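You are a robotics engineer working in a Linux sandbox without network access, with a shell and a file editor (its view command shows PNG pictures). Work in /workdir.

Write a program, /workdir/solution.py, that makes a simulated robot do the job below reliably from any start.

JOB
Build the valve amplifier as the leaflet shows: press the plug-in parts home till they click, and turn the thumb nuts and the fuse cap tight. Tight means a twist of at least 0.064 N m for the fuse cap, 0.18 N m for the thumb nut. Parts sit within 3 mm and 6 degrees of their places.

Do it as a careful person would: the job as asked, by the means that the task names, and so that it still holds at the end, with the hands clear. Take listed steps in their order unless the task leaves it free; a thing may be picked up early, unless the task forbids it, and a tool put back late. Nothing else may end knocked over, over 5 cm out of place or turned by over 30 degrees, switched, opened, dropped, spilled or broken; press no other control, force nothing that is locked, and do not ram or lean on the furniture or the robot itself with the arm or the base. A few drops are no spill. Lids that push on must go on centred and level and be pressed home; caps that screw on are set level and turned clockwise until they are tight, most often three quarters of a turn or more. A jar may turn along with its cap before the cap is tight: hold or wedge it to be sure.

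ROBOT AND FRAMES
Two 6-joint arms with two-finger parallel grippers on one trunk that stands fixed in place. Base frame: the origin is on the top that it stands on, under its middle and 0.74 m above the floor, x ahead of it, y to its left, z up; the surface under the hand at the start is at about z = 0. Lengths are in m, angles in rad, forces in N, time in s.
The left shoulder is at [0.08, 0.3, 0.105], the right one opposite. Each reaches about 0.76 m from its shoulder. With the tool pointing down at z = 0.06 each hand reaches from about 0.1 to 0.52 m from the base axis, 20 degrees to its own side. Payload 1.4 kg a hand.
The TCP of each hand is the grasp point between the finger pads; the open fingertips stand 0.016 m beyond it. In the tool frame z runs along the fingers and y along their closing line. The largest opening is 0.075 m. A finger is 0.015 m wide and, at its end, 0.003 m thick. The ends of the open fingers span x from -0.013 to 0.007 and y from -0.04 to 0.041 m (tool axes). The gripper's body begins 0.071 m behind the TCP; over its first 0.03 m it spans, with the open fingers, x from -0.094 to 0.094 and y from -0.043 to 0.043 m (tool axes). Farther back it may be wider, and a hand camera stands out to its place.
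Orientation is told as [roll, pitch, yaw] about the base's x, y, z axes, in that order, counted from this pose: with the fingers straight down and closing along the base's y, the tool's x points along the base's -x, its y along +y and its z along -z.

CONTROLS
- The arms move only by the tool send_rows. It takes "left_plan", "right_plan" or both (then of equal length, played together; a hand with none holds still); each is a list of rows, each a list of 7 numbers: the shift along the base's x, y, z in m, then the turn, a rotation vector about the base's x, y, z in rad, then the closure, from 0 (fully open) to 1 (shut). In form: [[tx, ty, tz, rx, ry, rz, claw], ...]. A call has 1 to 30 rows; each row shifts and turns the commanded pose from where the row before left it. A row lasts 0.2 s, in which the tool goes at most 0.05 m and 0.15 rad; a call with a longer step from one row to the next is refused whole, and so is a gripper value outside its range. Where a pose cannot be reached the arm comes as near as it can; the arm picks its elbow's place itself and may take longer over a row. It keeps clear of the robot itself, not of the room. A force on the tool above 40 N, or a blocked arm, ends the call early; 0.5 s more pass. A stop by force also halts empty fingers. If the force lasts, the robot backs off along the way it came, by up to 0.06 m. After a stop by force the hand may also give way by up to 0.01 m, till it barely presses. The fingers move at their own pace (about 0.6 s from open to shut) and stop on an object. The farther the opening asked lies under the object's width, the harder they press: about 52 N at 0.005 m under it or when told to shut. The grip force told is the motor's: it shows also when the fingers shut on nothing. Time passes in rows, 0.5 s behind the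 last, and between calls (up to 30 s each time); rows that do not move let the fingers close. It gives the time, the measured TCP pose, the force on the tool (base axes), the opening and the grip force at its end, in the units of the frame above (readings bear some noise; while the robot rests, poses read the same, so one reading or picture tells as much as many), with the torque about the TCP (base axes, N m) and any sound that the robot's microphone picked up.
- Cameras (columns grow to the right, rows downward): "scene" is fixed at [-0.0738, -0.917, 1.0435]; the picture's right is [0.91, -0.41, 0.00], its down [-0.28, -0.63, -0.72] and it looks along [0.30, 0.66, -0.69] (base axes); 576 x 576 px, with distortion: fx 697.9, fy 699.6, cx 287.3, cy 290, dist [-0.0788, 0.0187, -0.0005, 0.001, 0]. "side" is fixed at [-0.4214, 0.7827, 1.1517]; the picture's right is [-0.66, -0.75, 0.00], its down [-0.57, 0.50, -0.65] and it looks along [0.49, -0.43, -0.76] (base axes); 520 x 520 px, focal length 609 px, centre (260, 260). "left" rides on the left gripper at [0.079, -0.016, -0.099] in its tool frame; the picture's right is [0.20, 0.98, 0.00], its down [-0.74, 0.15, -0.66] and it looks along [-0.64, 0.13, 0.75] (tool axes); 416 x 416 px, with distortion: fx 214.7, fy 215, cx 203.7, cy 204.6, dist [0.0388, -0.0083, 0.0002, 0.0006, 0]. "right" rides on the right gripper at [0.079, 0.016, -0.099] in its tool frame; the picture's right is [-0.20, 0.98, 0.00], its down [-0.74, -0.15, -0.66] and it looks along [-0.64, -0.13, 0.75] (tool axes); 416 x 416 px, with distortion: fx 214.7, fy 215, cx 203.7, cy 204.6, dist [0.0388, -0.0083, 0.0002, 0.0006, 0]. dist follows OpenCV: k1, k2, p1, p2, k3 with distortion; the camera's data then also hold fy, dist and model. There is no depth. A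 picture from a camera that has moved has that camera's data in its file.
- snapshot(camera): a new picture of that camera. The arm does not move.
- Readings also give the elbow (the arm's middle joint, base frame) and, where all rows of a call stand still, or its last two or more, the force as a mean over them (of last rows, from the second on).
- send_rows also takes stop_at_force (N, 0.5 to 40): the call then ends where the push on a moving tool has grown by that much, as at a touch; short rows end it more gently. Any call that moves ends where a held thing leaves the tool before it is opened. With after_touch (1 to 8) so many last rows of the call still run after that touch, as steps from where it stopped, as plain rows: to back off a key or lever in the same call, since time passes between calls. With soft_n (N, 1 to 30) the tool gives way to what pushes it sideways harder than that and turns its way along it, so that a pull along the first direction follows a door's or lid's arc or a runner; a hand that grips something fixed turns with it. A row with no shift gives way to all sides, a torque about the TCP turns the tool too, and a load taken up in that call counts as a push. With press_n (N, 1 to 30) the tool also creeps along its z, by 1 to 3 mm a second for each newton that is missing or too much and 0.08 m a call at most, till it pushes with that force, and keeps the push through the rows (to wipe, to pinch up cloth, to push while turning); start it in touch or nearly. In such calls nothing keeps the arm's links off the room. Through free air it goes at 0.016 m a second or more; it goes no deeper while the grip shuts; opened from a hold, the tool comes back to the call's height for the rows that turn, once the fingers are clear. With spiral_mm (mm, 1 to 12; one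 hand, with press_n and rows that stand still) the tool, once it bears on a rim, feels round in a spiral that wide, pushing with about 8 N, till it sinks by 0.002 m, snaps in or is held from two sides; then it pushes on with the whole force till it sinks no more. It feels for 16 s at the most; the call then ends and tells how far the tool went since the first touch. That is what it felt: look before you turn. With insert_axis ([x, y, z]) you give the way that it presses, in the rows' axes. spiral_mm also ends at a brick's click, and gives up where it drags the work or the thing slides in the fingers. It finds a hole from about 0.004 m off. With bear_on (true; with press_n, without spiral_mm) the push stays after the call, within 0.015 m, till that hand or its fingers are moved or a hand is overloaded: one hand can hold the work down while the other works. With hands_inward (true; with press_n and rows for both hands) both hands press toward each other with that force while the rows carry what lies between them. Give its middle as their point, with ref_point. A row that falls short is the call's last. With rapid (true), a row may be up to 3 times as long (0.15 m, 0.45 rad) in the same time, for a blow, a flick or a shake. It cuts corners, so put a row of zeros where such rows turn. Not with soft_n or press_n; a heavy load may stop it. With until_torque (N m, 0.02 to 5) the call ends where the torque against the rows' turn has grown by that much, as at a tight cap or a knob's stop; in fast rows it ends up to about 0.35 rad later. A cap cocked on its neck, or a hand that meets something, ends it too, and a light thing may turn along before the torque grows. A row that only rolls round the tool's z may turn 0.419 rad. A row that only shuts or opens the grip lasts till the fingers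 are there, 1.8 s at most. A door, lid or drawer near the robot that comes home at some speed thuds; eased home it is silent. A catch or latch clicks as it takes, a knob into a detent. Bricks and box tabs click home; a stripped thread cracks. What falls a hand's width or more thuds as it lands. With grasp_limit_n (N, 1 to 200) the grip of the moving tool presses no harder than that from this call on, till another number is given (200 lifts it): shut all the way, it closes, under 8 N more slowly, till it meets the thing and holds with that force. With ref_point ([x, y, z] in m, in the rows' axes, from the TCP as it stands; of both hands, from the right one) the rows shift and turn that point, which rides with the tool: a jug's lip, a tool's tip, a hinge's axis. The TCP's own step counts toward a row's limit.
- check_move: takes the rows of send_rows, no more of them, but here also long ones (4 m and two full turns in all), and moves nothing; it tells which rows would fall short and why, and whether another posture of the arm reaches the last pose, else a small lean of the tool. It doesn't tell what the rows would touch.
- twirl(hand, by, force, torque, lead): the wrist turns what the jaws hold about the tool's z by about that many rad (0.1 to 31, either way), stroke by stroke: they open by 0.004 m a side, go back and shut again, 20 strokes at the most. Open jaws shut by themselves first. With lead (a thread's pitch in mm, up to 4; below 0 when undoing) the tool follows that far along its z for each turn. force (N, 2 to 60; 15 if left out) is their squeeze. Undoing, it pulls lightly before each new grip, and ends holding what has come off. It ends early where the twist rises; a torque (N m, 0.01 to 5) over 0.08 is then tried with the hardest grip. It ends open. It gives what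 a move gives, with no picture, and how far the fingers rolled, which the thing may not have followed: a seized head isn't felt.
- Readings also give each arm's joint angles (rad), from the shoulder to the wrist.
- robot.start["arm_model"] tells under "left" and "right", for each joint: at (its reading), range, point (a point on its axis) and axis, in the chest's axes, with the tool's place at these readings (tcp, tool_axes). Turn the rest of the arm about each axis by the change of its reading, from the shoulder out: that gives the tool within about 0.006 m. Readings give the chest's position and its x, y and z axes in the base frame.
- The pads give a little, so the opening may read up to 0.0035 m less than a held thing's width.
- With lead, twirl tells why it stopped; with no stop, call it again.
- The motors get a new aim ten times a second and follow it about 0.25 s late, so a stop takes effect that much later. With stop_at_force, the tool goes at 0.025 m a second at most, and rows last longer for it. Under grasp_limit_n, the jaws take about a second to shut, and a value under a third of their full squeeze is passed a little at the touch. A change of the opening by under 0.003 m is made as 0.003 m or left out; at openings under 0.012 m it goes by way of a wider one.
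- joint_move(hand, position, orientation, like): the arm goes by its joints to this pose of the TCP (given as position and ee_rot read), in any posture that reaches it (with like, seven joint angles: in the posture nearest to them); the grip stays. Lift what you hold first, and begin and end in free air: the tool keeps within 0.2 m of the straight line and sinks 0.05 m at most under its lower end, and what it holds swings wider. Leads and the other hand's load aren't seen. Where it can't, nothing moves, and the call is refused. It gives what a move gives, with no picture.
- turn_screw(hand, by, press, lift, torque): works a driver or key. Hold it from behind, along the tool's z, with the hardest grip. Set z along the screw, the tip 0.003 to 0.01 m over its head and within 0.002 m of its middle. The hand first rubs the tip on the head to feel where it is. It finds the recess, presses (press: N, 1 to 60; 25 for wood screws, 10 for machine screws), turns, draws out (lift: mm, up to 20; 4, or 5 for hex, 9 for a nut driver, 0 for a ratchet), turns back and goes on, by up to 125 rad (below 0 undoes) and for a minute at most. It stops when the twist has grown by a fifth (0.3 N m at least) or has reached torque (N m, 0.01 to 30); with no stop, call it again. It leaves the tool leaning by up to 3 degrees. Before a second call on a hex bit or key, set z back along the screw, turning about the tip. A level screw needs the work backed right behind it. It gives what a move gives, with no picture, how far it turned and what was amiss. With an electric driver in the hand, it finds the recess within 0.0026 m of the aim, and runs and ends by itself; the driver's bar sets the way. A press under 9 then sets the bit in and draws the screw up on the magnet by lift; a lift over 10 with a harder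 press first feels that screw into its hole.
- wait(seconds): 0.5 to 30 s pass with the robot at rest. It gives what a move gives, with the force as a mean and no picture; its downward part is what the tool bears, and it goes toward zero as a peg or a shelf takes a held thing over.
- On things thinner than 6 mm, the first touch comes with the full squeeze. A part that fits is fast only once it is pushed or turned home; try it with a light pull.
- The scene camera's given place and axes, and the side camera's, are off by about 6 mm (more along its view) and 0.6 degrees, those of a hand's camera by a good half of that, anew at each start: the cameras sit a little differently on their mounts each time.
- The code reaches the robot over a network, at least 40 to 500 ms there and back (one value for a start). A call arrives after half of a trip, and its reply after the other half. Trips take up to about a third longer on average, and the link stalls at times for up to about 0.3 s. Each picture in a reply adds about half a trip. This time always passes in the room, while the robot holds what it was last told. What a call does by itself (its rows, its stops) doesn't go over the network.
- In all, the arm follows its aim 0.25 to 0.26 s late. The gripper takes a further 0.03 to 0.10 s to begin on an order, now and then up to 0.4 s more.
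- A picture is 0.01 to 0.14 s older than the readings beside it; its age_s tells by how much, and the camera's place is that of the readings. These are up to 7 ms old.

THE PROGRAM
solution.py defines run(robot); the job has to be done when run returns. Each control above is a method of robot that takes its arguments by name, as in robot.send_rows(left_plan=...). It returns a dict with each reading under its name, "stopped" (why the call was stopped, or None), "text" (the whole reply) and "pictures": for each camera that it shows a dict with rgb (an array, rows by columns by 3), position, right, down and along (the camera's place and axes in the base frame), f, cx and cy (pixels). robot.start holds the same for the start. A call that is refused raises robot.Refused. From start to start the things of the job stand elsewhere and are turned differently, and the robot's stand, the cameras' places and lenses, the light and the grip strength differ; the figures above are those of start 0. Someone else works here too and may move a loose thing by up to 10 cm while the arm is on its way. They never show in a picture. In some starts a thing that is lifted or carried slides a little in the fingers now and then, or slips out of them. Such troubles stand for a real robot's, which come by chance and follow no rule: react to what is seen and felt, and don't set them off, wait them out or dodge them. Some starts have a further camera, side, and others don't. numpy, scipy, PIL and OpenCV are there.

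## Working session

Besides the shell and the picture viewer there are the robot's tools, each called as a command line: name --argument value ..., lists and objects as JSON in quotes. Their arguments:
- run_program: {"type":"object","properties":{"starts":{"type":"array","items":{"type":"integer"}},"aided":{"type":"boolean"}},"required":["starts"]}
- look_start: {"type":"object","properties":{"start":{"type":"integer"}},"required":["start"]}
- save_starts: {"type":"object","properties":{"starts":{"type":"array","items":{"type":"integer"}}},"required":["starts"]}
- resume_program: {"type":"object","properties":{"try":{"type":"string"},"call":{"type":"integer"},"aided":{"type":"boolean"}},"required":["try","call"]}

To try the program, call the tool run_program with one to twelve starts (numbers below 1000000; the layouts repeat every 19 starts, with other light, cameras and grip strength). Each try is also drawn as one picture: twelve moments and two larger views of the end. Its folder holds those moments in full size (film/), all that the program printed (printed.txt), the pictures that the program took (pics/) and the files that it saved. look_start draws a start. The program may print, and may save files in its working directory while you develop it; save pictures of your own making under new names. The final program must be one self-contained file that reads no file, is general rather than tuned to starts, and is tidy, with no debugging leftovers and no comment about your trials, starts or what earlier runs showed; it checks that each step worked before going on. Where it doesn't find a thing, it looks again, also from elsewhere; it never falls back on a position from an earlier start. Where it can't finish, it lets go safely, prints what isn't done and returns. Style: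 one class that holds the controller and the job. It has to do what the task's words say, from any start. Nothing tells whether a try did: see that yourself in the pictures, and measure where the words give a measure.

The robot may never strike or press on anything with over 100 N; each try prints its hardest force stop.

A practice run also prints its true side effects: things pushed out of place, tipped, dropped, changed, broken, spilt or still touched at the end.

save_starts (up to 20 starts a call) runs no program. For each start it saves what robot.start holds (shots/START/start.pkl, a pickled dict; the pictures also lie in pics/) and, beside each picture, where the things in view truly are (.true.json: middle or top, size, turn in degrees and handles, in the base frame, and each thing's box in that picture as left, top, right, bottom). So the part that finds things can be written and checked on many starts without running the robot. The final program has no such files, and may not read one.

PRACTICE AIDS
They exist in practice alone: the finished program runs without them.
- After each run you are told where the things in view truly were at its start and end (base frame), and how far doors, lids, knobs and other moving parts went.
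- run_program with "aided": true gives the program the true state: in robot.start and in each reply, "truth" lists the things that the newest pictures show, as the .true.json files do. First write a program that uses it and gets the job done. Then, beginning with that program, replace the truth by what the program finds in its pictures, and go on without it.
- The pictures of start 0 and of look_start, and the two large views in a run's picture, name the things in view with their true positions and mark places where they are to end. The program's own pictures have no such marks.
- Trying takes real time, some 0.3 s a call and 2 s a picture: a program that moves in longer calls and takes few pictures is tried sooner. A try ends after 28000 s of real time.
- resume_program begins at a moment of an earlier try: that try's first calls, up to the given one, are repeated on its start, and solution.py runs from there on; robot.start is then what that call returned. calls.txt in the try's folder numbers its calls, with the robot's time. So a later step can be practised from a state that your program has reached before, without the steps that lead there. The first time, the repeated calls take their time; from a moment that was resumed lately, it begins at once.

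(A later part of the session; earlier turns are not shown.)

```bash
cd /workdir; cat src/00_head.py src/10_geometry.py src/20_things.py
```

```text
"""Builds the valve amplifier of the leaflet with two arms."""
import functools
import itertools
import math
from types import SimpleNamespace as Record

import cv2
import numpy as np
from scipy.spatial.distance import cdist
from scipy.spatial.transform import Rotation

MM = .001
DEG = math.pi / 180

# ---------------------------------------------------------------- rigid motions

X, Y, Z = np.eye(3)


def pose(R=None, p=(0, 0, 0)):
    T = np.eye(4)
    if R is not None:
        T[:3, :3] = R
    T[:3, 3] = p
    return T


def shift(x=0., y=0., z=0.):
    return pose(None, (x, y, z))


def turn(axis, angle):
    return pose(cv2.Rodrigues(np.asarray(axis, float) * angle)[0])


def inverse(T):
    return pose(T[:3, :3].T, -T[:3, :3].T @ T[:3, 3])


def from_twist(d):
    """Pose from a rotation vector and a shift."""
    return pose(cv2.Rodrigues(np.array(d[:3], float))[0], d[3:])


def to_twist(T):
    return np.r_[Rotation.from_matrix(T[:3, :3]).as_rotvec(), T[:3, 3]]


def apply(T, points):
    return np.asarray(points) @ T[:3, :3].T + T[:3, 3]


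def unit(v):
    return v / (np.linalg.norm(v, axis=-1, keepdims=True) + 1e-12)


def along(axis, origin, side=X):
    """Pose at origin whose z is axis and whose x lies as near to side as it can."""
    z = unit(np.asarray(axis, float))
    y = np.cross(z, side)
    y = unit(y if np.linalg.norm(y) > .05 else np.cross(z, np.roll(side, 1)))
    return pose(np.c_[np.cross(y, z), y, z], origin)


def planar(x, y, yaw):
    return shift(x, y) @ turn(Z, yaw)


def angle_between(a, b):
    return math.acos(np.clip(unit(a) @ unit(b), -1, 1))


# ---------------------------------------------------------------- the arms

HANDS = ("left", "right")
OTHER = {"left": "right", "right": "left"}
SIDE = {"left": 1, "right": -1}
ROOT = {hand: np.array([.06, .3 * SIDE[hand], .105]) for hand in HANDS}
DOWN = pose(np.diag([-1., 1, -1]))      # the tool, fingers down, at no roll, pitch or yaw
UPPER_ARM, FOREARM, WRIST, CRANK = .264, .2522, .0737, .2402
TCP = shift(.044, 0, .1666)             # seen from the last joint
OPEN = .075
LIFT = .025                             # how far a part is lifted straight off what it lies on
# Joints: base turn, shoulder, elbow, wrist pitch, wrist swing, roll.
JOINT_AXES = np.array([Z, Y, Y, Y, -X, Z])
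JOINT_STEPS = np.array([[0, 0, 0], [.02, 0, 0], [0, 0, UPPER_ARM], [0, 0, FOREARM],
                        [0, 0, WRIST], [0, 0, 0]])
JOINT_ZERO = np.array([0, 0, -CRANK, CRANK, 0, 0])
LOWER = np.array([-2.3, -1.2, .45, -1.5, -1.3, -2.02])
UPPER = np.array([2.3, 1.9, 2.95, 1.52, 1.3, 2.02])
BACKLASH = np.array([1.7, .6, 0, 0, 1.2, .6]) * 1e-3
CROSS = np.array([np.cross(np.eye(3), axis) for axis in JOINT_AXES])


def link_frames(root, q):
    """Frames of the six links and of the tool for joint angles q (..., 6)."""
    angle = (np.asarray(q) + JOINT_ZERO)[..., None, None]
    steps = np.zeros(angle.shape[:-2] + (4, 4))
    steps[..., :3, :3] = np.eye(3) + np.sin(angle) * CROSS + (1 - np.cos(angle)) * (CROSS @ CROSS)
    steps[..., :3, 3] = JOINT_STEPS
    steps[..., 3, 3] = 1
    frames = [root @ steps[..., 0, :, :]]
    for j in range(1, 6):
        frames.append(frames[-1] @ steps[..., j, :, :])
    return np.stack(frames + [frames[-1] @ TCP], -3)


def joint_angles(root, T):
    """Elbow-up joint angles for tool poses T (..., 4, 4); NaN where out of reach."""
    T = inverse(root) @ T @ inverse(TCP)
    w, tool_x, tool_z = T[..., :3, 3], T[..., :3, 0], T[..., :3, 2]
    base = np.arctan2(w[..., 1], w[..., 0])
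    out = np.stack([np.cos(base), np.sin(base), 0 * base], -1)
    left = np.cross(Z, out)
    swing = np.arcsin(np.clip((tool_z * left).sum(-1), -1, 1))
    pitch = np.arctan2((tool_z * out).sum(-1), tool_z[..., 2]) % (2 * np.pi)
    a = np.hypot(w[..., 0], w[..., 1]) - .02 - WRIST * np.sin(pitch)
    b = w[..., 2] - WRIST * np.cos(pitch)
    c = (a * a + b * b - UPPER_ARM ** 2 - FOREARM ** 2) / (2 * UPPER_ARM * FOREARM)
    bend = np.arccos(np.where(abs(c) <= 1, c, np.nan))
    shoulder = np.arctan2(a, b) - np.arctan2(FOREARM * np.sin(bend), UPPER_ARM + FOREARM * c)
    zero_x = out * np.cos(pitch)[..., None] - Z * np.sin(pitch)[..., None]
    roll = np.arctan2((tool_x * np.cross(tool_z, zero_x)).sum(-1), (tool_x * zero_x).sum(-1))
    return np.stack([base, shoulder, bend + CRANK, pitch - shoulder - bend - CRANK, swing, roll], -1)


def joint_lines(frames):
    """Direction of, and a point on, each joint's axis."""
    return np.einsum("...jab,jb->...ja", frames[..., :6, :3, :3], JOINT_AXES), frames[..., :6, :3, 3]


def gravity_load(root, q):
    """Moment of the hand's weight about each joint, per newton."""
    frames = link_frames(root, q)
    axes, points = joint_lines(frames)
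    middle = frames[..., 5, :3, 3] + .04 * frames[..., 5, :3, 2]
    return (axes * np.cross(middle[..., None, :] - points, -Z)).sum(-1)


def joint_margin(q):
    """How far the nearest joint is from its limit; negative beyond it or out of reach."""
    return np.nan_to_num(np.minimum(q - LOWER, UPPER - q).min(-1), nan=-1)


# The robot as balls: rows of x, y, z, radius in mm.
FINGER_SECTIONS = [(13, -5, 5, 3.4), (7, -11, 6, 4.5), (0, -17, 6, 6), (-8, -25, 7, 8),  # z, x from,
                   (-17, -34, 7, 10.5), (-28, -45, 8, 14), (-41, -60, 9, 20), (-57, -94, 10, 26)]  # to, thickness


def finger_balls():
    balls = []
    for z, x0, x1, thick in FINGER_SECTIONS:
        count = int(np.clip((x1 - x0) / thick + 1, 3, 6))
        balls += [(x, thick / 2, z, thick / 2 + .5) for x in np.linspace(x0 + thick / 2, x1 - thick / 2, count)]
    return np.array(balls) * MM


def hand_balls(hand):
    y = -16 * SIDE[hand]
    palm = [(x, side, -80, 17) for x in (-80, -55, -30, -5) for side in (-29, 0, 29)]
    motor = [(-44, 0, z, 33) for z in (-105, -135, -165)] + [(-78, side, -102, 18) for side in (-15, 15)]
    camera = [(88, y, -106, 25)] + [(x, y * (x + 44) / 127, -134 + (x + 44) * .22, 12) for x in (0, 20, 40, 60)]
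    return np.array(palm + motor + camera) * MM


FINGER_BALLS = finger_balls()
HAND_BALLS = {hand: hand_balls(hand) for hand in HANDS}
LINK_BALLS = np.array([  # link, then a ball in its frame
    (0, 0, 0, -70, 48), (0, 10, 0, -35, 48), (1, 0, 0, 0, 52), (1, 0, 0, 50, 44), (1, 0, 0, 95, 40),
    (1, 0, 0, 135, 40), (1, 0, 0, 175, 40), (1, 0, 0, 215, 46), (2, 0, 0, 0, 56), (2, -50, 0, 10, 46),
    (2, -50, 0, 55, 46), (2, -40, 0, 95, 42), (2, -30, 0, 135, 40), (2, -18, 0, 175, 40), (2, -5, 0, 215, 40),
    (3, 0, 0, 0, 46), (3, -25, 0, 35, 38), (3, -62, 0, 74, 42)])


def robot_balls(hand, frames, width, load=None):
    """Centres (..., n, 3) and radii of the balls of an arm: links, hand, fingers, then the load."""
    finger = FINGER_BALLS + [0, width / 2, 0, 0]
    tool = np.vstack([HAND_BALLS[hand], finger, finger * [1, -1, 1, 1]] + ([] if load is None else [load]))
    links = frames[..., LINK_BALLS[:, 0], :3, :]
    on_links = np.einsum("...nab,nb->...na", links[..., :3], LINK_BALLS[:, 1:4] * MM) + links[..., 3]
    on_tool = tool[:, :3] @ np.swapaxes(frames[..., 6, :3, :3], -1, -2) + frames[..., 6, None, :3, 3]
    return np.concatenate([on_links, on_tool], -2), np.r_[LINK_BALLS[:, 4] * MM, tool[:, 3]]



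# ---------------------------------------------------------------- the things

COLOURS = dict(  # of the ends or the top, and of the sides
    mat=[(65, 90, 105)] * 2, plate=[(160, 150, 130)] * 2, red=[(95, 30, 25), (60, 22, 26)],
    white=[(215, 205, 175), (135, 125, 100)], brass=[(140, 120, 55), (105, 88, 38)],
    copper=[(170, 125, 50), (130, 92, 35)], steel=[(150, 140, 120), (115, 107, 90)],
    brown=[(60, 45, 33), (38, 32, 25)], black=[(36, 36, 31), (22, 22, 19)], gold=[(125, 100, 40), (62, 56, 29)],
    cream=[(155, 153, 125), (85, 88, 75)], scarlet=[(110, 40, 33), (50, 23, 25)], blue=[(32, 54, 98)] * 2,
    grey=[(46, 60, 67)] * 2, core=[(52, 53, 45)] * 2, pins=[(63, 68, 65)] * 2, tin=[(102, 104, 92)] * 2,
    orange=[(160, 90, 55), (110, 58, 35)], wood=[(150, 110, 60), (90, 66, 38)], paper=[(185, 175, 150)] * 2,
    bore=[(20, 3, 3)] * 2)


def shape(tubes=(), boxes=(), spacing=2):
    """A thing as tubes (x, y, inner and outer radius, foot, top, colour) and boxes (corner, corner, colour) in mm.

    Tubes of glass are solid but do not show.
    """
    shows = np.array([item[-1] != "glass" for item in tubes], bool)
    colours = [COLOURS[item[-1]] for item in list(tubes) + list(boxes) if item[-1] != "glass"]
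    tubes = np.array([item[:6] for item in tubes], float).reshape(-1, 6) * MM
    boxes = np.array([item[:2] for item in boxes], float).reshape(-1, 2, 3) * MM
    corners = [(x + s * r, y + s * r, z) for x, y, _, r, z0, z1 in tubes for s, z in ((-1, z0), (1, z1))]
    corners = np.vstack([np.reshape(corners, (-1, 3)), boxes.reshape(-1, 3)])
    low, high = corners.min(0), corners.max(0)
    return Record(solid=tubes, tubes=tubes[shows], boxes=boxes, colours=np.array(colours, float), spacing=spacing * MM,
                  middle=(low + high) / 2, half=(high - low) / 2)


def turned(*rings):
    """A round part from rings (inner and outer radius, foot, top, colour); its z points up once it is fitted."""
    return shape([(0, 0) + ring for ring in rings])


def valve(length):
    return turned((0, 6.5, 0, 13.5, "pins"), (0, 10.7, 7, length - 7, "glass"), (0, 7, length - 7, length, "glass"),
                  (0, 8.2, 13.5, length - 10, "core"), (0, 5.5, length - 10, length - 7, "core"))


PLATE = 52
BOTH = (-1, 1)
CHASSIS = shape(
    [tube for s in BOTH for tube in (
        (s * 88, -45, 0, 13.3, PLATE, 59, "white"), (s * 29.3, -45, 0, 13.3, PLATE, 59, "white"),
        (s * 62.2, 11.4, 18, 20, PLATE, 60.5, "brass"), (s * 118.4, 75.6, 0, 2.9, PLATE, 103.4, "steel"),
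        (s * 145.4, -45, 0, 5, PLATE, 89, "copper"), (s * 145.4, -45, 0, 3, 89, 103, "steel"),
        (s * 58.1, -91.9, 0, 3, PLATE, 65.2, "steel"))]
    + [(0, 11.4, 9.4, 16.9, PLATE, 62.9, "brown"), (-135.2, 11.4, 0, 6.7, PLATE, 71.8, "black")],
    [((-157.4, -107.2, PLATE - .1), (157.4, 107.2, PLATE), "plate"), ((-165, -115, 12), (165, 115, 48.5), "red"),
     ((-43.8, 49.4, PLATE), (43.8, 105.4, 108.5), "black")], spacing=4.5)

WELLS = [(-65, -30, 9.7), (0, -30, 7.4), (0, 30, 7.4), (65, -30, 7.4), (65, 30, 7.4)]
RACK = 14
TOPS = {"chassis": (PLATE * MM, "plate"), "rack": (RACK * MM, "mat")}    # their heights, and what they are seen against
FUSE_IN_RACK = shift(-.065, .03, .008)
CRADLE = .014                                   # the height at which the guard lies on it
LEAFLET_LEAN = turn(Y, 30 * DEG)
TABLE = np.array([(-.09, -.65), (.8, .65)])     # about its middle

SHAPES = {
    "chassis": CHASSIS,
    "transformer": turned((3.4, 28, 0, 13, "black"), (3.4, 28, 13, 28.5, "gold"), (3.4, 28, 28.5, 42, "black")),
    "nut": turned((3.3, 7, 0, 3.5, "gold"), (3.3, 12.6, 3.5, 14, "gold"), (0, 3.3, 13.5, 13.6, "black")),
    "fuse": turned((0, 3, 0, 32, "cream")),
    "fuse cap": turned((7, 11.2, 0, 23.5, "scarlet"), (0, 7, .1, .2, "bore"), (0, 7, 23.4, 23.5, "scarlet")),
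    "rectifier": turned((0, 9, 0, 11, "core"), (0, 16, 11, 27, "brown"), (0, 14.8, 27, 80, "glass"), (0, 9, 80, 88, "glass"),
                        (0, 10.5, 27, 79, "core"), (0, 7, 79, 82, "core")),
    "capacitor": turned((0, 17, 0, 11, "blue"), (0, 17.6, 11, 51.8, "blue"), (0, 13.5, 51.8, 52, "grey")),
    "input valve": valve(54),
    "output valve": valve(77),
    "can": turned((12, 13.5, 0, 49, "tin"), (6, 13.5, 49, 50, "tin"), (0, 12, 1, 48.5, "black")),
    "guard": shape([], [((-158, -23, 0), (158, 23, 5), "orange")], spacing=4),
    "knob": turned((3, 13.7, 0, 17.5, "cream"), (0, 3, .1, .2, "brown"), (0, 12.5, 17.5, 19, "cream"), (0, 8.8, 19, 19.2, "gold")),
    "rack": shape([(x, y, 0, r, RACK, RACK + .1, "brown") for x, y, r in WELLS] + [(-65, 30, 4, 9.7, RACK, 20, "wood")],
                  [((-95.5, -60.5, 0), (95.5, 60.5, RACK), "wood")], spacing=4),
    "cradle": shape([], [((-65, -20, 0), (65, 20, 14), "wood")] + [((x - 6, y - 4, 0), (x + 6, y + 4, 22), "wood")
                                                                  for x in (-58, 58) for y in (-28, 28)]),
    "leaflet": shape([], [((0, -210, 0), (175, 210, 297), "paper")], spacing=8),
    "stand": shape([(0, 0, 0, 52, 0, 45, "black"), (0, 0, 0, 40, 45, 110, "black"), (-22, 0, 0, 38, 110, 200, "black"),
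                    (-65, 0, 0, 45, 200, 330, "black"), (-140, 0, 0, 75, 330, 900, "black")],
                   [((16, y - 104, 0), (104, y + 104, 4), "black") for y in (-300, 300)]),
    "bases": shape([], [((29, y - 108, 0), (91, y + 108, 53), "black") for y in (-300, 300)]),     # shunned by the arms
    "room": shape([], [((800, -900, 0), (900, 900, 900), "paper")] + [((-400, y - 50, 0), (900, y + 50, 900), "paper")
                                                                      for y in (-840, 840)]),
}


def part(width, hold, heights, sweep, places, fix=None, inset=0, glass=False, over=0):
    """How a part is fitted, in mm: its width; the TCP's height over its foot; the heights at which its foot meets its
    place, comes to rest, and is home; how far it is slid about to find the way in; its places on the chassis; and what
    makes it fast. A long part is taken off the mat at inset from its foot. Its foot travels at over, if that is given.
    """
    entry, rest, seat = np.array(heights) * MM
    return Record(width=width * MM, hold=hold * MM, entry=entry, rest=rest, seat=seat, sweep=sweep * MM,
                  places=np.array(places) * MM, fix=fix, inset=inset * MM, glass=glass, over=max(over * MM, entry))


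def pair(x, y):
    return [(x, y), (-x, y)]


PARTS = {
    "transformer": part(56, 23, (106, 52, 52), 2.5, pair(118.4, 75.6)),
    "nut": part(25, 19, (106, 100, 94), 2.5, pair(118.4, 75.6) + pair(145.4, -45), "screw"),
    "fuse": part(6, 38, (71.8, 52, 52), 2.5, [(-135.2, 11.4)], inset=7),
    "fuse cap": part(22, 24, (72.5, 67, 64), 3, [(-135.2, 11.4)], "screw"),
    "rectifier": part(29.5, 48, (62.9, 53, 52), 3, [(0, 11.4)], "press", 19, True, 73),
    "capacitor": part(35, 42, (60.5, 53, 52), 3, pair(62.2, 11.4), "press", 15),
    "input valve": part(21, 41, (59, 54, 53), 4, pair(29.3, -45), "press", 14, True, 69),
    "output valve": part(21, 44, (59, 54, 53), 4, pair(88, -45), "press", 14, True, 69),
    "can": part(26.5, 41, (107, 59, 59), 2, pair(29.3, -45), "press", 13),
    "guard": part(46, 9, (109.5, 89, 89), 2.5, [(0, -45)], over=131),
    "knob": part(27, 21, (65.2, 54, 53), 3, pair(58.1, -91.9), "press"),
}
THREADS = {"nut": Record(pitch=MM, squeeze=45, torque=.25), "fuse cap": Record(pitch=MM, squeeze=30, torque=.12)}
ROUND = [kind for kind in PARTS if kind not in ("fuse", "guard")]      # the parts that stand or lie on the mat
SHORT = [kind for kind in ROUND if not PARTS[kind].inset]              # those that stand
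STEPS = [(kind, number) for kind in PARTS for number in range(min(len(PARTS[kind].places), 2))]
STEPS[-2:-2] = [("nut", 2), ("nut", 3)]


def thing(kind, T, floor=0.):
    """A thing at a pose; floor is the height of what it lies on."""
    return Record(kind=kind, shape=SHAPES[kind], T=T, floor=floor, fitted=False, known_end=kind == "fuse", stood_up=False,
                  gain=0., rivals=[])


def centre(item):
    return apply(item.T, item.shape.middle)


def lies(item):
    return abs(item.T[2, 2]) < .7


def clearing(kind):
    """How far the hand has to rise to be clear of a part that it has fitted."""
    return max(2 * SHAPES[kind].middle[2] - PARTS[kind].hold, 0) + .028


def solids_of(things):
    """Things as rounded boxes: the motion into each one's frame, its half sizes and its corner radius."""
    frames, sizes = [], []
    for item in things:
        into = inverse(item.T)
        for x, y, _, r, z0, z1 in item.shape.solid:
            frames.append(shift(-x, -y, -(z0 + z1) / 2) @ into)
            sizes.append((r, r, (z1 - z0) / 2, r))
        for low, high in item.shape.boxes:
            frames.append(shift(*-(low + high) / 2) @ into)
            sizes.append((*(high - low) / 2, 0))
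    return Record(frames=np.reshape(frames, (-1, 4, 4)), sizes=np.reshape(sizes, (-1, 4)))


def gap_to_solids(centres, radii, solids, far=.05):
    """Distance of each ball from the nearest solid, up to far."""
    flat, radii = centres.reshape(-1, 3), np.broadcast_to(radii, centres.shape[:-1]).ravel()
    gap = np.full(len(flat), far)
    if len(solids.sizes):
        middles = -np.einsum("nba,nb->na", solids.frames[:, :3, :3], solids.frames[:, :3, 3])
        ball, solid = np.nonzero(cdist(flat, middles) - np.linalg.norm(solids.sizes[:, :3], axis=1) < (far + radii)[:, None])
        frames, sizes = solids.frames[solid], solids.sizes[solid]
        out = abs(np.einsum("nab,nb->na", frames[:, :3, :3], flat[ball]) + frames[:, :3, 3]) - sizes[:, :3]
        side = np.hypot(*np.maximum(out[:, :2] + sizes[:, 3:], 0).T) - sizes[:, 3]
        np.minimum.at(gap, ball, np.hypot(np.maximum(side, 0), np.maximum(out[:, 2], 0)) - radii[ball])
    return gap.reshape(centres.shape[:-1])


def balls_of(item):
    """Balls (x, y, z, radius) that fill a part, in its own frame."""
    balls = []
    for _, _, _, r, z0, z1 in item.shape.solid[np.diff(item.shape.solid[:, 4:])[:, 0] > 1.2 * MM]:
        small = min(r, max((z1 - z0) / 2, 3 * MM))
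        ring = [(0, 0)] if small > .7 * r else [((r - small) * math.cos(a), (r - small) * math.sin(a))
                                                for a in np.arange(8) * np.pi / 4]
        count = int(max(z1 - z0 - 2 * small, 0) / small + 1.9)
        balls += [(x, y, z, small) for x, y in ring for z in np.linspace(z0 + small, z1 - small, count)]
    for low, high in item.shape.boxes:
        balls += [(x, y, (low[2] + high[2]) / 2, 5 * MM) for x in np.linspace(low[0] + 4 * MM, high[0] - 4 * MM, 22)
                  for y in (low[1] + 4 * MM, high[1] - 4 * MM)]
    return np.array(balls)
```

```bash
cd /workdir; cat src/30_vision.py src/35_find.py
```

```text
# ---------------------------------------------------------------- seeing


def lens_of(picture):
    f = np.array([picture["f"], picture.get("fy", picture["f"])], float)
    return Record(f=f, c=np.array([picture["cx"], picture["cy"]], float),
                  dist=np.array(picture.get("dist", [0] * 5), float))


def given_pose(picture):
    u, _, v = np.linalg.svd(np.array([picture["right"], picture["down"], picture["along"]], float).T)
    return pose(u @ v, picture["position"])


def project(lens, points):
    """Pixels of points in the camera's frame."""
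    n = np.clip(points[..., :2] / np.maximum(points[..., 2:], 1e-3), -1.5, 1.5)
    x, y, r2 = n[..., 0], n[..., 1], (n * n).sum(-1)
    k1, k2, p1, p2, k3 = lens.dist
    g = 1 + r2 * (k1 + r2 * (k2 + r2 * k3))
    return np.stack([x * g + 2 * p1 * x * y + p2 * (r2 + 2 * x * x),
                     y * g + p1 * (r2 + 2 * y * y) + 2 * p2 * x * y], -1) * lens.f + lens.c


def rays(lens, pixels):
    """Directions in the camera's frame, with z = 1."""
    K = np.array([[lens.f[0], 0, lens.c[0]], [0, lens.f[1], lens.c[1]], [0, 0, 1]])
    flat = cv2.undistortPoints(np.asarray(pixels, float).reshape(-1, 1, 2), K, lens.dist).reshape(-1, 2)
    return np.c_[flat, np.ones(len(flat))]


def sample(image, pixels):
    pixels = pixels.astype(np.float32)
    return cv2.remap(image, pixels[..., 0], pixels[..., 1], cv2.INTER_LINEAR, borderMode=cv2.BORDER_CONSTANT)


def free_of(lens, size, centres, radii):
    """Mask of the pixels that none of these balls, given in the camera's frame, hides."""
    steps = np.arange(size // 4) * 4 + 1.5
    directions = unit(rays(lens, np.stack(np.meshgrid(steps, steps), -1))).astype(np.float32)
    distance = np.linalg.norm(centres, axis=1)
    ahead = (distance > 1.6 * radii) & (centres[:, 2] > 0)
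    limit = np.sqrt(1 - (radii[ahead] / distance[ahead]) ** 2).astype(np.float32)
    hidden = (directions @ unit(centres[ahead]).T.astype(np.float32) > limit).any(1)
    mask = cv2.resize((~hidden).reshape(len(steps), -1).astype(np.float32), (size, size)) > .7
    return cv2.erode(mask.astype(np.uint8), np.ones((5, 5)), borderValue=0)


def seen_at(view, points):
    """Pixels of points, and whether they lie in the open part of the picture."""
    local = apply(inverse(view.T), points)
    pixels = project(view.lens, local)
    index = np.clip(pixels + .5, 0, len(view.mask) - 1).astype(int)
    return pixels, (local[..., 2] > .02) & (view.mask[index[..., 1], index[..., 0]] > 0)


def cast_shape(form, origin, d):
    """Where rays first meet a shape, and its colour there; all in the shape's frame."""
    d = np.where(abs(d) < 1e-9, 1e-9, d)
    x, y, inner, outer, z0, z1 = form.tubes.T
    ox, oy, dz = origin[0] - x, origin[1] - y, d[:, 2:]
    a = d[:, :1] ** 2 + d[:, 1:2] ** 2
    nearest = -(ox * d[:, :1] + oy * d[:, 1:2]) / a
    miss = ox * ox + oy * oy - a * nearest ** 2
    end = (np.where(dz < 0, z1, z0) - origin[2]) / dz
    r2 = miss + a * (end - nearest) ** 2
    ends, walls = np.where((r2 < outer ** 2) & (r2 >= inner ** 2), end, np.inf), np.inf
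    for r, way in ((outer, -1), (inner, 1)):
        t = nearest + way * np.sqrt(np.maximum(r * r - miss, 0) / a)
        z = origin[2] + t * dz
        walls = np.minimum(walls, np.where((miss < r * r) & (z > z0) & (z < z1), t, np.inf))
    t = (form.boxes - origin) / d[:, None, None]
    enter = t.min(2)
    first = np.where(enter.max(2) < t.max(2).min(2), enter.max(2), np.inf)
    flat = enter.argmax(2) == 2
    hits = np.hstack([ends, np.where(flat, first, np.inf), walls, np.where(flat, np.inf, first)])
    hits[hits <= 0] = np.inf
    return hits.min(1), np.vstack([form.colours[:, 0], form.colours[:, 1]])[hits.argmin(1)]


def cast(things, origin, d):
    """Depth and colour that rays meet among these things on the mat."""
    depth = np.where(d[:, 2] < 0, -origin[2] / np.minimum(d[:, 2], -1e-9), 9.)
    colour = np.tile(np.array(COLOURS["mat"][0], float), (len(d), 1))
    for item in things:
        to = centre(item) - origin
        near = np.nonzero(to @ to - np.maximum(unit(d) @ to, 0) ** 2 < item.shape.half @ item.shape.half)[0]
        if len(near):
            t, tint = cast_shape(item.shape, apply(inverse(item.T), origin), d[near] @ item.T[:3, :3])
            closer = t < depth[near]
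            depth[near[closer]], colour[near[closer]] = t[closer], tint[closer]
    return depth, colour


def edges_of(form, eye):
    """Points on a shape's rims, corners and outlines as seen from eye, and their directions."""
    points, directions = [], []

    def line(a, b):
        count = max(int(np.linalg.norm(b - a) / form.spacing), 1)
        points.append(a + np.outer((np.arange(count) + .5) / count, b - a))
        directions.append(np.tile(unit(b - a), (count, 1)))

    for x, y, inner, outer, z0, z1 in form.tubes:
        for r in (inner, outer) if inner else (outer,):
            a = np.linspace(0, 2 * np.pi, max(int(2 * np.pi * r / form.spacing), 8), endpoint=False)
            for z in (z0, z1):
                points.append(np.c_[x + r * np.cos(a), y + r * np.sin(a), z + 0 * a])
                directions.append(np.c_[-np.sin(a), np.cos(a), 0 * a])
        away = max(math.hypot(eye[0] - x, eye[1] - y), outer)
        for s in BOTH:
            a = math.atan2(eye[1] - y, eye[0] - x) + s * math.acos(outer / away)
            line(*[np.array([x + outer * math.cos(a), y + outer * math.sin(a), z]) for z in (z0, z1)])
    for box in form.boxes:
        for axis, corner in itertools.product(range(3), itertools.product((0, 1), repeat=3)):
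            if corner[axis] == 0 and (corner[2] or box[1, 2] - box[0, 2] > MM):
                a = box[corner, (0, 1, 2)]
                line(a, a + (box[1] - box[0]) * np.eye(3)[axis])
    return np.vstack(points), np.vstack(directions)


def expected_edges(view, item, others):
    """The edges of a thing that should show in a view, with the step in colour across each."""
    eye = view.T[:3, 3]
    points, directions = edges_of(item.shape, apply(inverse(item.T), eye))
    pixels, shown = seen_at(view, apply(item.T, points))
    points, directions, pixels = points[shown], directions[shown], pixels[shown]
    if not len(points):
        return None
    to_camera = inverse(view.T) @ item.T
    run = unit(project(view.lens, apply(to_camera, points + directions * 1e-4)) - pixels)
    across = np.c_[-run[:, 1], run[:, 0]]
    d = rays(view.lens, [pixels - across, pixels, pixels + across]) @ view.T[:3, :3].T
    depth, colour = cast([item] + others, eye, d)
    step = colour.reshape(3, -1, 3)[2] - colour.reshape(3, -1, 3)[0]
    keep = (depth.reshape(3, -1)[1] > apply(to_camera, points)[:, 2] - 1.5 * MM) & (np.linalg.norm(step, axis=1) > 25)
    return Record(points=points[keep], pixels=pixels[keep], across=across[keep], step=step[keep]) if keep.any() else None


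def find_edges(view, edges, reach):
    """For each expected edge, the best match within reach pixels across it, and its weight."""
    s = np.arange(-reach - 1, reach + 1.01, .5)
    profile = sample(view.image, edges.pixels[:, None] + s[:, None] * edges.across[:, None])
    change, s = profile[:, 2:] - profile[:, :-2], s[1:-1]
    g = np.einsum("nsk,nk->ns", change, unit(edges.step))
    g -= .5 * np.sqrt(np.maximum((change ** 2).sum(2) - g * g, 0))
    peak = (g[:, 1:-1] >= g[:, 2:]) & (g[:, 1:-1] > g[:, :-2])
    enough = .35 * np.linalg.norm(edges.step, axis=1)[:, None]
    score = np.where(peak, np.minimum(g[:, 1:-1], enough) * np.exp(-.5 * (s[1:-1] / reach) ** 2), 0)
    best, row = score.argmax(1) + 1, np.arange(len(g))
    before, at, after = g[row, best - 1], g[row, best], g[row, best + 1]
    offset = s[best] + .25 * (before - after) / np.minimum(before - 2 * at + after, -1e-6)
    found = score.max(1) > 2.5
    return edges.pixels + np.where(found, offset, 0)[:, None] * edges.across, np.clip(at / 12, 0, 1) * found


def fit_edges(item, views, others, pivot, spread, reaches=(6, 4, 2, 2)):
    """Lays a thing's edges on those in the views. It may turn and shift by about spread in the frame pivot.

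    Gives the thing's pose, that motion, what the edges tell about it, their number and the share that fits.
    """
    seat, motion = inverse(pivot) @ item.T, np.eye(4)
    prior = 1 / np.square(np.maximum(spread, 1e-7))
    told, share, count = np.zeros((6, 6)), 0, 0
    for reach in reaches:
        moved = Record(shape=item.shape, T=pivot @ motion @ seat)
        matches = [(view, edges, *find_edges(view, edges, reach)) for view in views
                   for edges in [expected_edges(view, moved, others)] if edges]
        for _ in range(3 if matches else 0):
            slopes, errors, weights = [], [], []
            for view, edges, pixels, weight in matches:
                to_camera = inverse(view.T) @ pivot
                points = apply(motion @ seat, edges.points)
                local = apply(to_camera, points)
                g = edges.across * view.lens.f / local[:, 2:]
                g = np.c_[g, -(g * local[:, :2]).sum(1) / local[:, 2]] @ to_camera[:3, :3]
                slopes.append(np.c_[np.cross(points, g), g])
                errors.append(((pixels - project(view.lens, local)) * edges.across).sum(1))
                weights.append(weight)
            J, e, w = np.vstack(slopes), np.concatenate(errors), np.concatenate(weights)
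            share, count = ((w > 0) & (abs(e) < .8)).mean(), len(e)
            w = w / (1 + (4 * e / reach) ** 2)
            told = J.T @ (J * w[:, None])
            motion = from_twist(np.linalg.solve(told + np.diag(prior), J.T @ (w * e) - prior * to_twist(motion))) @ motion
    return Record(T=pivot @ motion @ seat, motion=motion, told=told, share=share, count=count)


def search_edges(view, item, others, pivot, covariance, random):
    """A pose at which a thing's edges roughly meet the picture, among turns and shifts in the frame pivot."""
    T = item.T
    for blur in (5, 3.5, 2.5, 1.5):
        edges = expected_edges(view, Record(shape=item.shape, T=T), others)
        if not edges:
            break
        some = random.permutation(len(edges.points))[:300]
        points, across, step = apply(inverse(pivot) @ T, edges.points[some]), edges.across[some], edges.step[some]
        tries = random.multivariate_normal(np.zeros(6), covariance, 1200)
        moved = points @ Rotation.from_rotvec(tries[:, :3]).as_matrix().transpose(0, 2, 1) + tries[:, None, 3:]
        pixels = project(view.lens, apply(inverse(view.T) @ pivot, moved))
        smooth = cv2.GaussianBlur(view.image, (0, 0), blur)
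        change = sample(smooth, pixels + blur * across) - sample(smooth, pixels - blur * across)
        strength = np.clip((change * step).sum(-1) / (step * step).sum(-1), -.4, .4) * sample(view.mask, pixels)
        best = tries[np.argsort(-strength.mean(1))[:30]]
        T = pivot @ from_twist(best[:8].mean(0)) @ inverse(pivot) @ T
        covariance = np.cov(best.T)
    return T


def plane_grid(low, high, cell, z):
    """Points of a level grid; rows run along y and columns along x."""
    x, y = np.meshgrid(np.arange(low[0], high[0], cell), np.arange(low[1], high[1], cell))
    return np.stack([x, y, z + 0 * x], -1)


def chassis_guesses(view):
    """Likely poses of the chassis in a view from afar, by its pale plate, red rim and black transformer."""
    def features(rgb):
        level = np.log(rgb + 12.)
        return np.stack([level.mean(-1), 2 * (level[..., 0] - level[..., 1]), level[..., 1] - level[..., 2]], -1)

    cell, half = 5 * MM, 44
    grid = plane_grid((-.1, -.65), (.75, .65), cell, PLATE * MM)
    pixels, shown = seen_at(view, grid)
    top = features(sample(view.image, pixels)).astype(np.float32)
    top = np.where(shown[..., None], np.clip(top - np.median(top[shown], 0), -1, 1), 0).astype(np.float32)
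    patch = plane_grid((-half * cell,) * 2, ((half + .5) * cell,) * 2, cell, 0).reshape(-1, 3)
    eye = view.T[:3, 3] - (.32, 0, 0)
    found = []
    for yaw in np.arange(0, 360, 5) * DEG:
        _, colour = cast([thing("chassis", turn(Z, yaw))], eye, patch + PLATE * MM * Z - eye)
        model = (features(colour) - features(np.array(COLOURS["mat"][0]))).reshape(2 * half + 1, -1, 3)
        model = np.clip(model, -1, 1).astype(np.float32)
        score = cv2.matchTemplate(top, model - model.mean((0, 1)), cv2.TM_CCORR_NORMED)
        row, column = np.unravel_index(score.argmax(), score.shape)
        found.append((score.max(), *grid[row + half, column + half, :2], yaw))
    return [planar(*item[1:]) for item in sorted(found, reverse=True)[:4]]



# ---------------------------------------------------------------- telling things by their colours


def tints(rgb):
    """Brightness, redness against green, and greenness against blue, all on a log scale."""
    level = np.log(np.asarray(rgb, np.float32) + 12)
    return np.stack([level.mean(-1), level[..., 0] - level[..., 1], level[..., 1] - level[..., 2]], -1)


MAT = tints(COLOURS["mat"][0])


def mat_tint(image, mask, before):
    """The mat's tint in this picture, or the one from before where too little of it shows."""
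    values = tints(image[::4, ::4][mask[::4, ::4] > 0])
    values = values[(abs(values - MAT) < [.7, .2, .18]).all(1) & (values[:, 1:].sum(1) < -.05)]
    return np.median(values, 0) if len(values) > 300 else before


def tints_at(view, pixels):
    """Tints in a view, as they differ from the mat's; the glare on brass counts as brass."""
    rgb = sample(view.image, pixels)
    glare = (rgb[..., 1] > 200) & ((rgb[..., 2] < .8 * rgb[..., 1]) | (rgb[..., 0] > 235))
    return np.where(glare[..., None], tints(COLOURS["gold"][0]) - MAT, tints(rgb) - view.mat)


def warmth(tint):
    return tint[..., 1] + tint[..., 2]


def unlike_mat(tint):
    return abs(warmth(tint) - .04) > .18


def pale(tint):
    return (tint[..., 0] > .25) & (abs(warmth(tint) - .5) < .2)


def misfit(tint, colour):
    """How unlikely a surface of this colour is to show this tint."""
    usual = tints(colour) - MAT
    spread = np.float32([.35, .06, .07]) + np.float32([0, .15, .12]) * abs(usual)
    return np.log1p((((tint - usual) / spread) ** 2).sum(-1) / 3) + np.log(spread).sum(-1) / 3


def unexpected(tint, colour):
    return misfit(tint, colour) > -.9


def clarity(eyes, depth, spots):
    """How well things on these spots can be made out from these places, at these depths in the picture."""
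    to = eyes - spots
    steep = to[..., 2] / np.linalg.norm(to, axis=-1)
    return np.minimum((.24 / np.maximum(depth, .1)) ** 2, 1) * np.minimum((steep / .75) ** 4, 1)


def clarity_in(view, spots):
    return seen_at(view, spots)[1] * clarity(view.T[:3, 3], apply(inverse(view.T), spots)[..., 2], spots)


def without(view, things, colour="mat"):
    """The view with these things masked out, but for their tops of this colour."""
    size = len(view.mask)
    steps = np.arange(size // 4) * 4 + 1.5
    d = rays(view.lens, np.stack(np.meshgrid(steps, steps), -1)) @ view.T[:3, :3].T
    bare = (cast(things, view.T[:3, 3], d)[1] == COLOURS[colour][0]).all(1).reshape(len(steps), -1)
    bare = cv2.resize(cv2.erode(bare.astype(np.uint8), np.ones((3, 3))), (size, size), interpolation=cv2.INTER_NEAREST)
    return Record(**{**vars(view), "mask": view.mask * bare})


def votes(views, grid, test, among=None):
    """By how much the views agree (1) or deny (-1) that the tint at each point passes a test; 0 where none sees it.

    Among things, the test is also told the colour that they would show there.
    """
    yes, total = 0, .02
    for view in views:
        weight, eye = clarity_in(view, grid), view.T[:3, 3]
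        expected = [cast(among, eye, grid.reshape(-1, 3) - eye)[1].reshape(grid.shape)] if among else []
        verdict = test(tints_at(view, seen_at(view, grid)[0]), *expected)
        yes, total = yes + weight * (2 * verdict - 1), total + weight
    return (yes / total).astype(np.float32)


def best_rectangle(values, grid, size, yaws):
    """Where a rectangle covers the highest values with the lowest round it: how well it does, and its pose."""
    cell = grid[0, 1, 0] - grid[0, 0, 0]
    half = int((np.hypot(*size) / 2 + .02) / cell)
    values = cv2.copyMakeBorder(values, *[half] * 4, cv2.BORDER_CONSTANT)
    patch = plane_grid((-half * cell,) * 2, ((half + .5) * cell,) * 2, cell, 0)
    found = []
    for yaw in yaws:
        beyond = (abs(apply(turn(Z, -yaw), patch)[..., :2]) - np.array(size) / 2).max(-1)
        model = (beyond < 0) / (beyond < 0).sum() - (abs(beyond - .008) < .008) / (abs(beyond - .008) < .008).sum()
        score = cv2.matchTemplate(values, model.astype(np.float32), cv2.TM_CCORR) / 2
        found.append((score.max(), *grid.reshape(-1, 3)[score.argmax(), :2], yaw))
    return max(found)[0], planar(*max(found)[1:])


def match_colours(item, views, others, reach=0., swing=0., fine=90):
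    """Slides a thing by up to reach, and turns it by up to swing, to where the views show its colours best.

    Gives that pose, the area (mm2) by which it explains them better than the other things do alone,
    how much of that area falls on each mm2, and how much of it is in sight.
    """
    middle, radius = centre(item), np.linalg.norm(item.shape.half)
    steps = np.linspace(-reach, reach, 5) if reach else [0]
    motions = np.array([planar(x, y, yaw) for x in steps for y in steps for yaw in (np.linspace(-swing, swing, 3) if swing else [0])])
    motions = pose(None, middle) @ motions @ pose(None, -middle)
    gains, area, seen, total = np.zeros(len(motions)), 1e-9, 0., 1e-9
    for view in views:
        eye = view.T[:3, 3]
        step = np.sqrt(np.prod(np.sort(item.shape.half)[1:]) / fine)
        plane = plane_grid((-1.1 * radius,) * 2, (1.1 * radius,) * 2, step, 0).reshape(-1, 3)
        d = apply(along(middle - eye, middle), plane) - eye
        depth, colour = cast([item], eye, d)
        d, depth, colour = (values[(colour != COLOURS["mat"][0]).any(1)] for values in (d, depth, colour))
        behind, background = cast(others, eye, d)
        pixels, shown = seen_at(view, (eye + d * depth[:, None]) @ motions[:, :3, :3].transpose(0, 2, 1) + motions[:, None, :3, 3])
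        shown &= depth < behind + .01
        if shown.any():
            tint = tints_at(view, pixels)
            weight = clarity(eye, apply(inverse(view.T), middle)[2], middle) + .02
            gains += weight * (step / MM) ** 2 * (shown * (misfit(tint, background) - misfit(tint, colour))).sum(1)
            area += weight * (step / MM) ** 2 * shown.sum(1)
            seen, total = max(seen, shown.mean(1).max()), total + weight
    best = gains.argmax()
    return Record(T=motions[best] @ item.T, gain=gains[best] / total, density=(gains / area)[best], seen=seen)


def blobs(odd, grid):
    """The patches inside the grid that are marked as odd, the largest first: each with its own piece of the grid."""
    count, labels = cv2.connectedComponents(cv2.morphologyEx(odd.astype(np.uint8), cv2.MORPH_OPEN, np.ones((3, 3))))
    found = []
    for label in range(1, count):
        x, y, width, height = cv2.boundingRect((labels == label).astype(np.uint8))
        piece = np.s_[max(y - 5, 0):y + height + 5, max(x - 5, 0):x + width + 5]
        area = (labels == label).sum() * (grid[0, 1, 0] - grid[0, 0, 0]) ** 2
        if area > 2e-4 and 0 < x < odd.shape[1] - width and 0 < y < odd.shape[0] - height:
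            found.append(Record(grid=grid[piece], cells=labels[piece] == label, area=area))
    return sorted(found, key=lambda blob: -blob.area)


def resting_poses(kind, blob):
    """A round part on a blob, where there is room for it: standing, on its head, and lying either way."""
    radius, _, middle = SHAPES[kind].half
    values, poses = blob.cells.astype(np.float32), []
    score, T = best_rectangle(values, blob.grid, (1.7 * radius,) * 2, [0])
    if score > .17:
        poses += [T, T @ shift(z=2 * middle) @ turn(X, np.pi)]
    score, T = best_rectangle(values, blob.grid, (2 * middle, 2 * radius), np.arange(0, 180, 10) * DEG)
    if score > .17:
        poses += [along(way * T[:3, 0], T[:3, 3] + radius * Z, Z) @ shift(z=-middle) for way in BOTH]
    return poses


def best_views(views, at, count=3):
    return sorted(views, key=lambda view: -clarity_in(view, at + .02 * np.array([X, Y, -X, -Y])).sum())[:count]


def refine(item, views, others, reaches=(.004, .0012)):
    """Moves a thing to where its colours match best, and gives the match."""
    for reach in reaches:
        match = match_colours(item, views, others, reach, 20 * reach * lies(item))
        item.T = match.T
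    return match


def identify(blob, kinds, views, others, floor):
    """The part, in its pose, that best explains what the views show at a blob, with its rivals of other kinds; or None."""
    views, solids, rough, fine = best_views(views, blob.grid[blob.cells].mean(0)), solids_of(others), [], []
    for kind in kinds:
        for T in resting_poses(kind, blob):
            item = thing(kind, shift(z=floor) @ T)
            odds = 1 if (lies(item) if item.shape.half[2] > .022 else T[2, 2] > .5) else .8
            match = match_colours(item, views, others, .007, .15 * lies(item), 25)
            rough.append((match.gain * odds, odds, thing(kind, match.T, floor)))
    for _, odds, item in sorted(rough, key=lambda entry: -entry[0])[:5]:
        match, balls = refine(item, views, others), balls_of(item)
        if match.density > .75 and match.seen > .6 and match.gain > 400:
            overlaps = gap_to_solids(apply(item.T, balls[:, :3]), balls[:, 3], solids).min() < -.005
            item.gain, item.density = match.gain * odds * (1 - .2 * overlaps), match.density
            fine.append(item)
    fine.sort(key=lambda item: -item.gain)
    if fine:
        fine[0].rivals = fine[1:]
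        return fine[0]
    return None


def turned_round(item):
    """A round part with its ends exchanged."""
    return thing(item.kind, item.T @ shift(z=2 * item.shape.middle[2]) @ turn(X, np.pi), item.floor)


def relief(view, T, radius):
    """How uneven the face at T is round its hole, up to a radius: a nut's boss or a countersink tell its foot."""
    def brightness(points):
        return tints(sample(view.image, seen_at(view, apply(T, points))[0]))[..., 0]

    grid, inner = plane_grid((-9 * MM,) * 2, (9 * MM,) * 2, MM / 4, 0), np.s_[16:-16, 16:-16]
    hole = grid[inner].reshape(-1, 3)[cv2.GaussianBlur(brightness(grid), (0, 0), 8)[inner].argmin()]
    r, a = np.arange(4.6 * MM, radius, MM / 2), np.arange(72) * 5 * DEG
    spokes = brightness(hole + r[:, None, None] * np.stack([np.cos(a), np.sin(a), 0 * a], -1)).reshape(len(r), 8, -1).mean(2)
    return math.sqrt(np.polyfit(r / MM, spokes, 1, full=True)[1].mean() / len(r))


def on_its_head(item, view, others):
    """Whether a close view shows the foot of a short part uppermost."""
    upright = item if item.T[2, 2] > 0 else turned_round(item)
    if item.kind in ("nut", "transformer"):
        limit = .026 if item.stood_up or upright is not item else .036
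        return relief(view, ends_of(upright)[1], min(item.shape.half[0] - 3 * MM, 12 * MM)) > limit
    standing, headlong = (match_colours(either, [view], others).gain for either in (upright, turned_round(upright)))
    return headlong > .97 * standing


def top_look(kind, view, T):
    """How much the end of a valve or can, from which T's z points out, looks like its top: no pins, or a lid."""
    if kind == "can":
        a, r = np.meshgrid(np.arange(24) * np.pi / 12, np.array([1, 2.5, 4, 7.5, 9, 10]) * MM)
        face = tints_at(view, seen_at(view, apply(T, np.stack([r * np.cos(a), r * np.sin(a), 0 * a], -1)))[0])
        hole, lid = np.median(face.reshape(2, -1, 3), 1)
        return lid[0] - (hole[0] + warmth(lid)) / 2
    T = along(T[:3, 2], T[:3, 3], view.T[:3, 3] - T[:3, 3])
    strip = plane_grid((-8 * MM, -12 * MM), (8 * MM, 0), MM / 2, 0)[..., [2, 0, 1]]
    level = tints(sample(view.image, seen_at(view, apply(T, strip))[0]))[..., 0]
    lengthwise, crosswise = (abs(v[4:] - 2 * v[2:-2] + v[:-4]).mean() + 1e-4 for v in (level, level.T))
    return math.log(lengthwise / crosswise)


def ends_of(item):
    """The foot and the top of a round part, as poses whose z points out of it."""
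    return item.T @ turn(X, np.pi), item.T @ shift(z=2 * item.shape.middle[2])


def right_way_round(item, views, others):
    """How strongly views of its foot and of its top say that a lying part points as noted; negative for the other way."""
    if item.kind in ("can", "input valve", "output valve"):
        foot, top = (top_look(item.kind, view, T) for view, T in zip(views, ends_of(item)))
        return top - foot
    gains = [refine(either, views, others).gain for either in (item, turned_round(item))]
    return 3 * (gains[0] - gains[1]) / max(*gains, 500)


def table_middle(view):
    """The y of the table's middle, by the mat's colour in a view from afar."""
    grid = plane_grid((TABLE[0, 0], -1.05), (TABLE[1, 0], 1.05), .01, 0)
    pixels, shown = seen_at(view, grid)
    rows = (shown * (.8 - unlike_mat(tints_at(view, pixels)))).sum(1)
    return grid[np.convolve(rows, np.ones(round(200 * TABLE[1, 1])), "valid").argmax(), 0, 1] + TABLE[1, 1]
```

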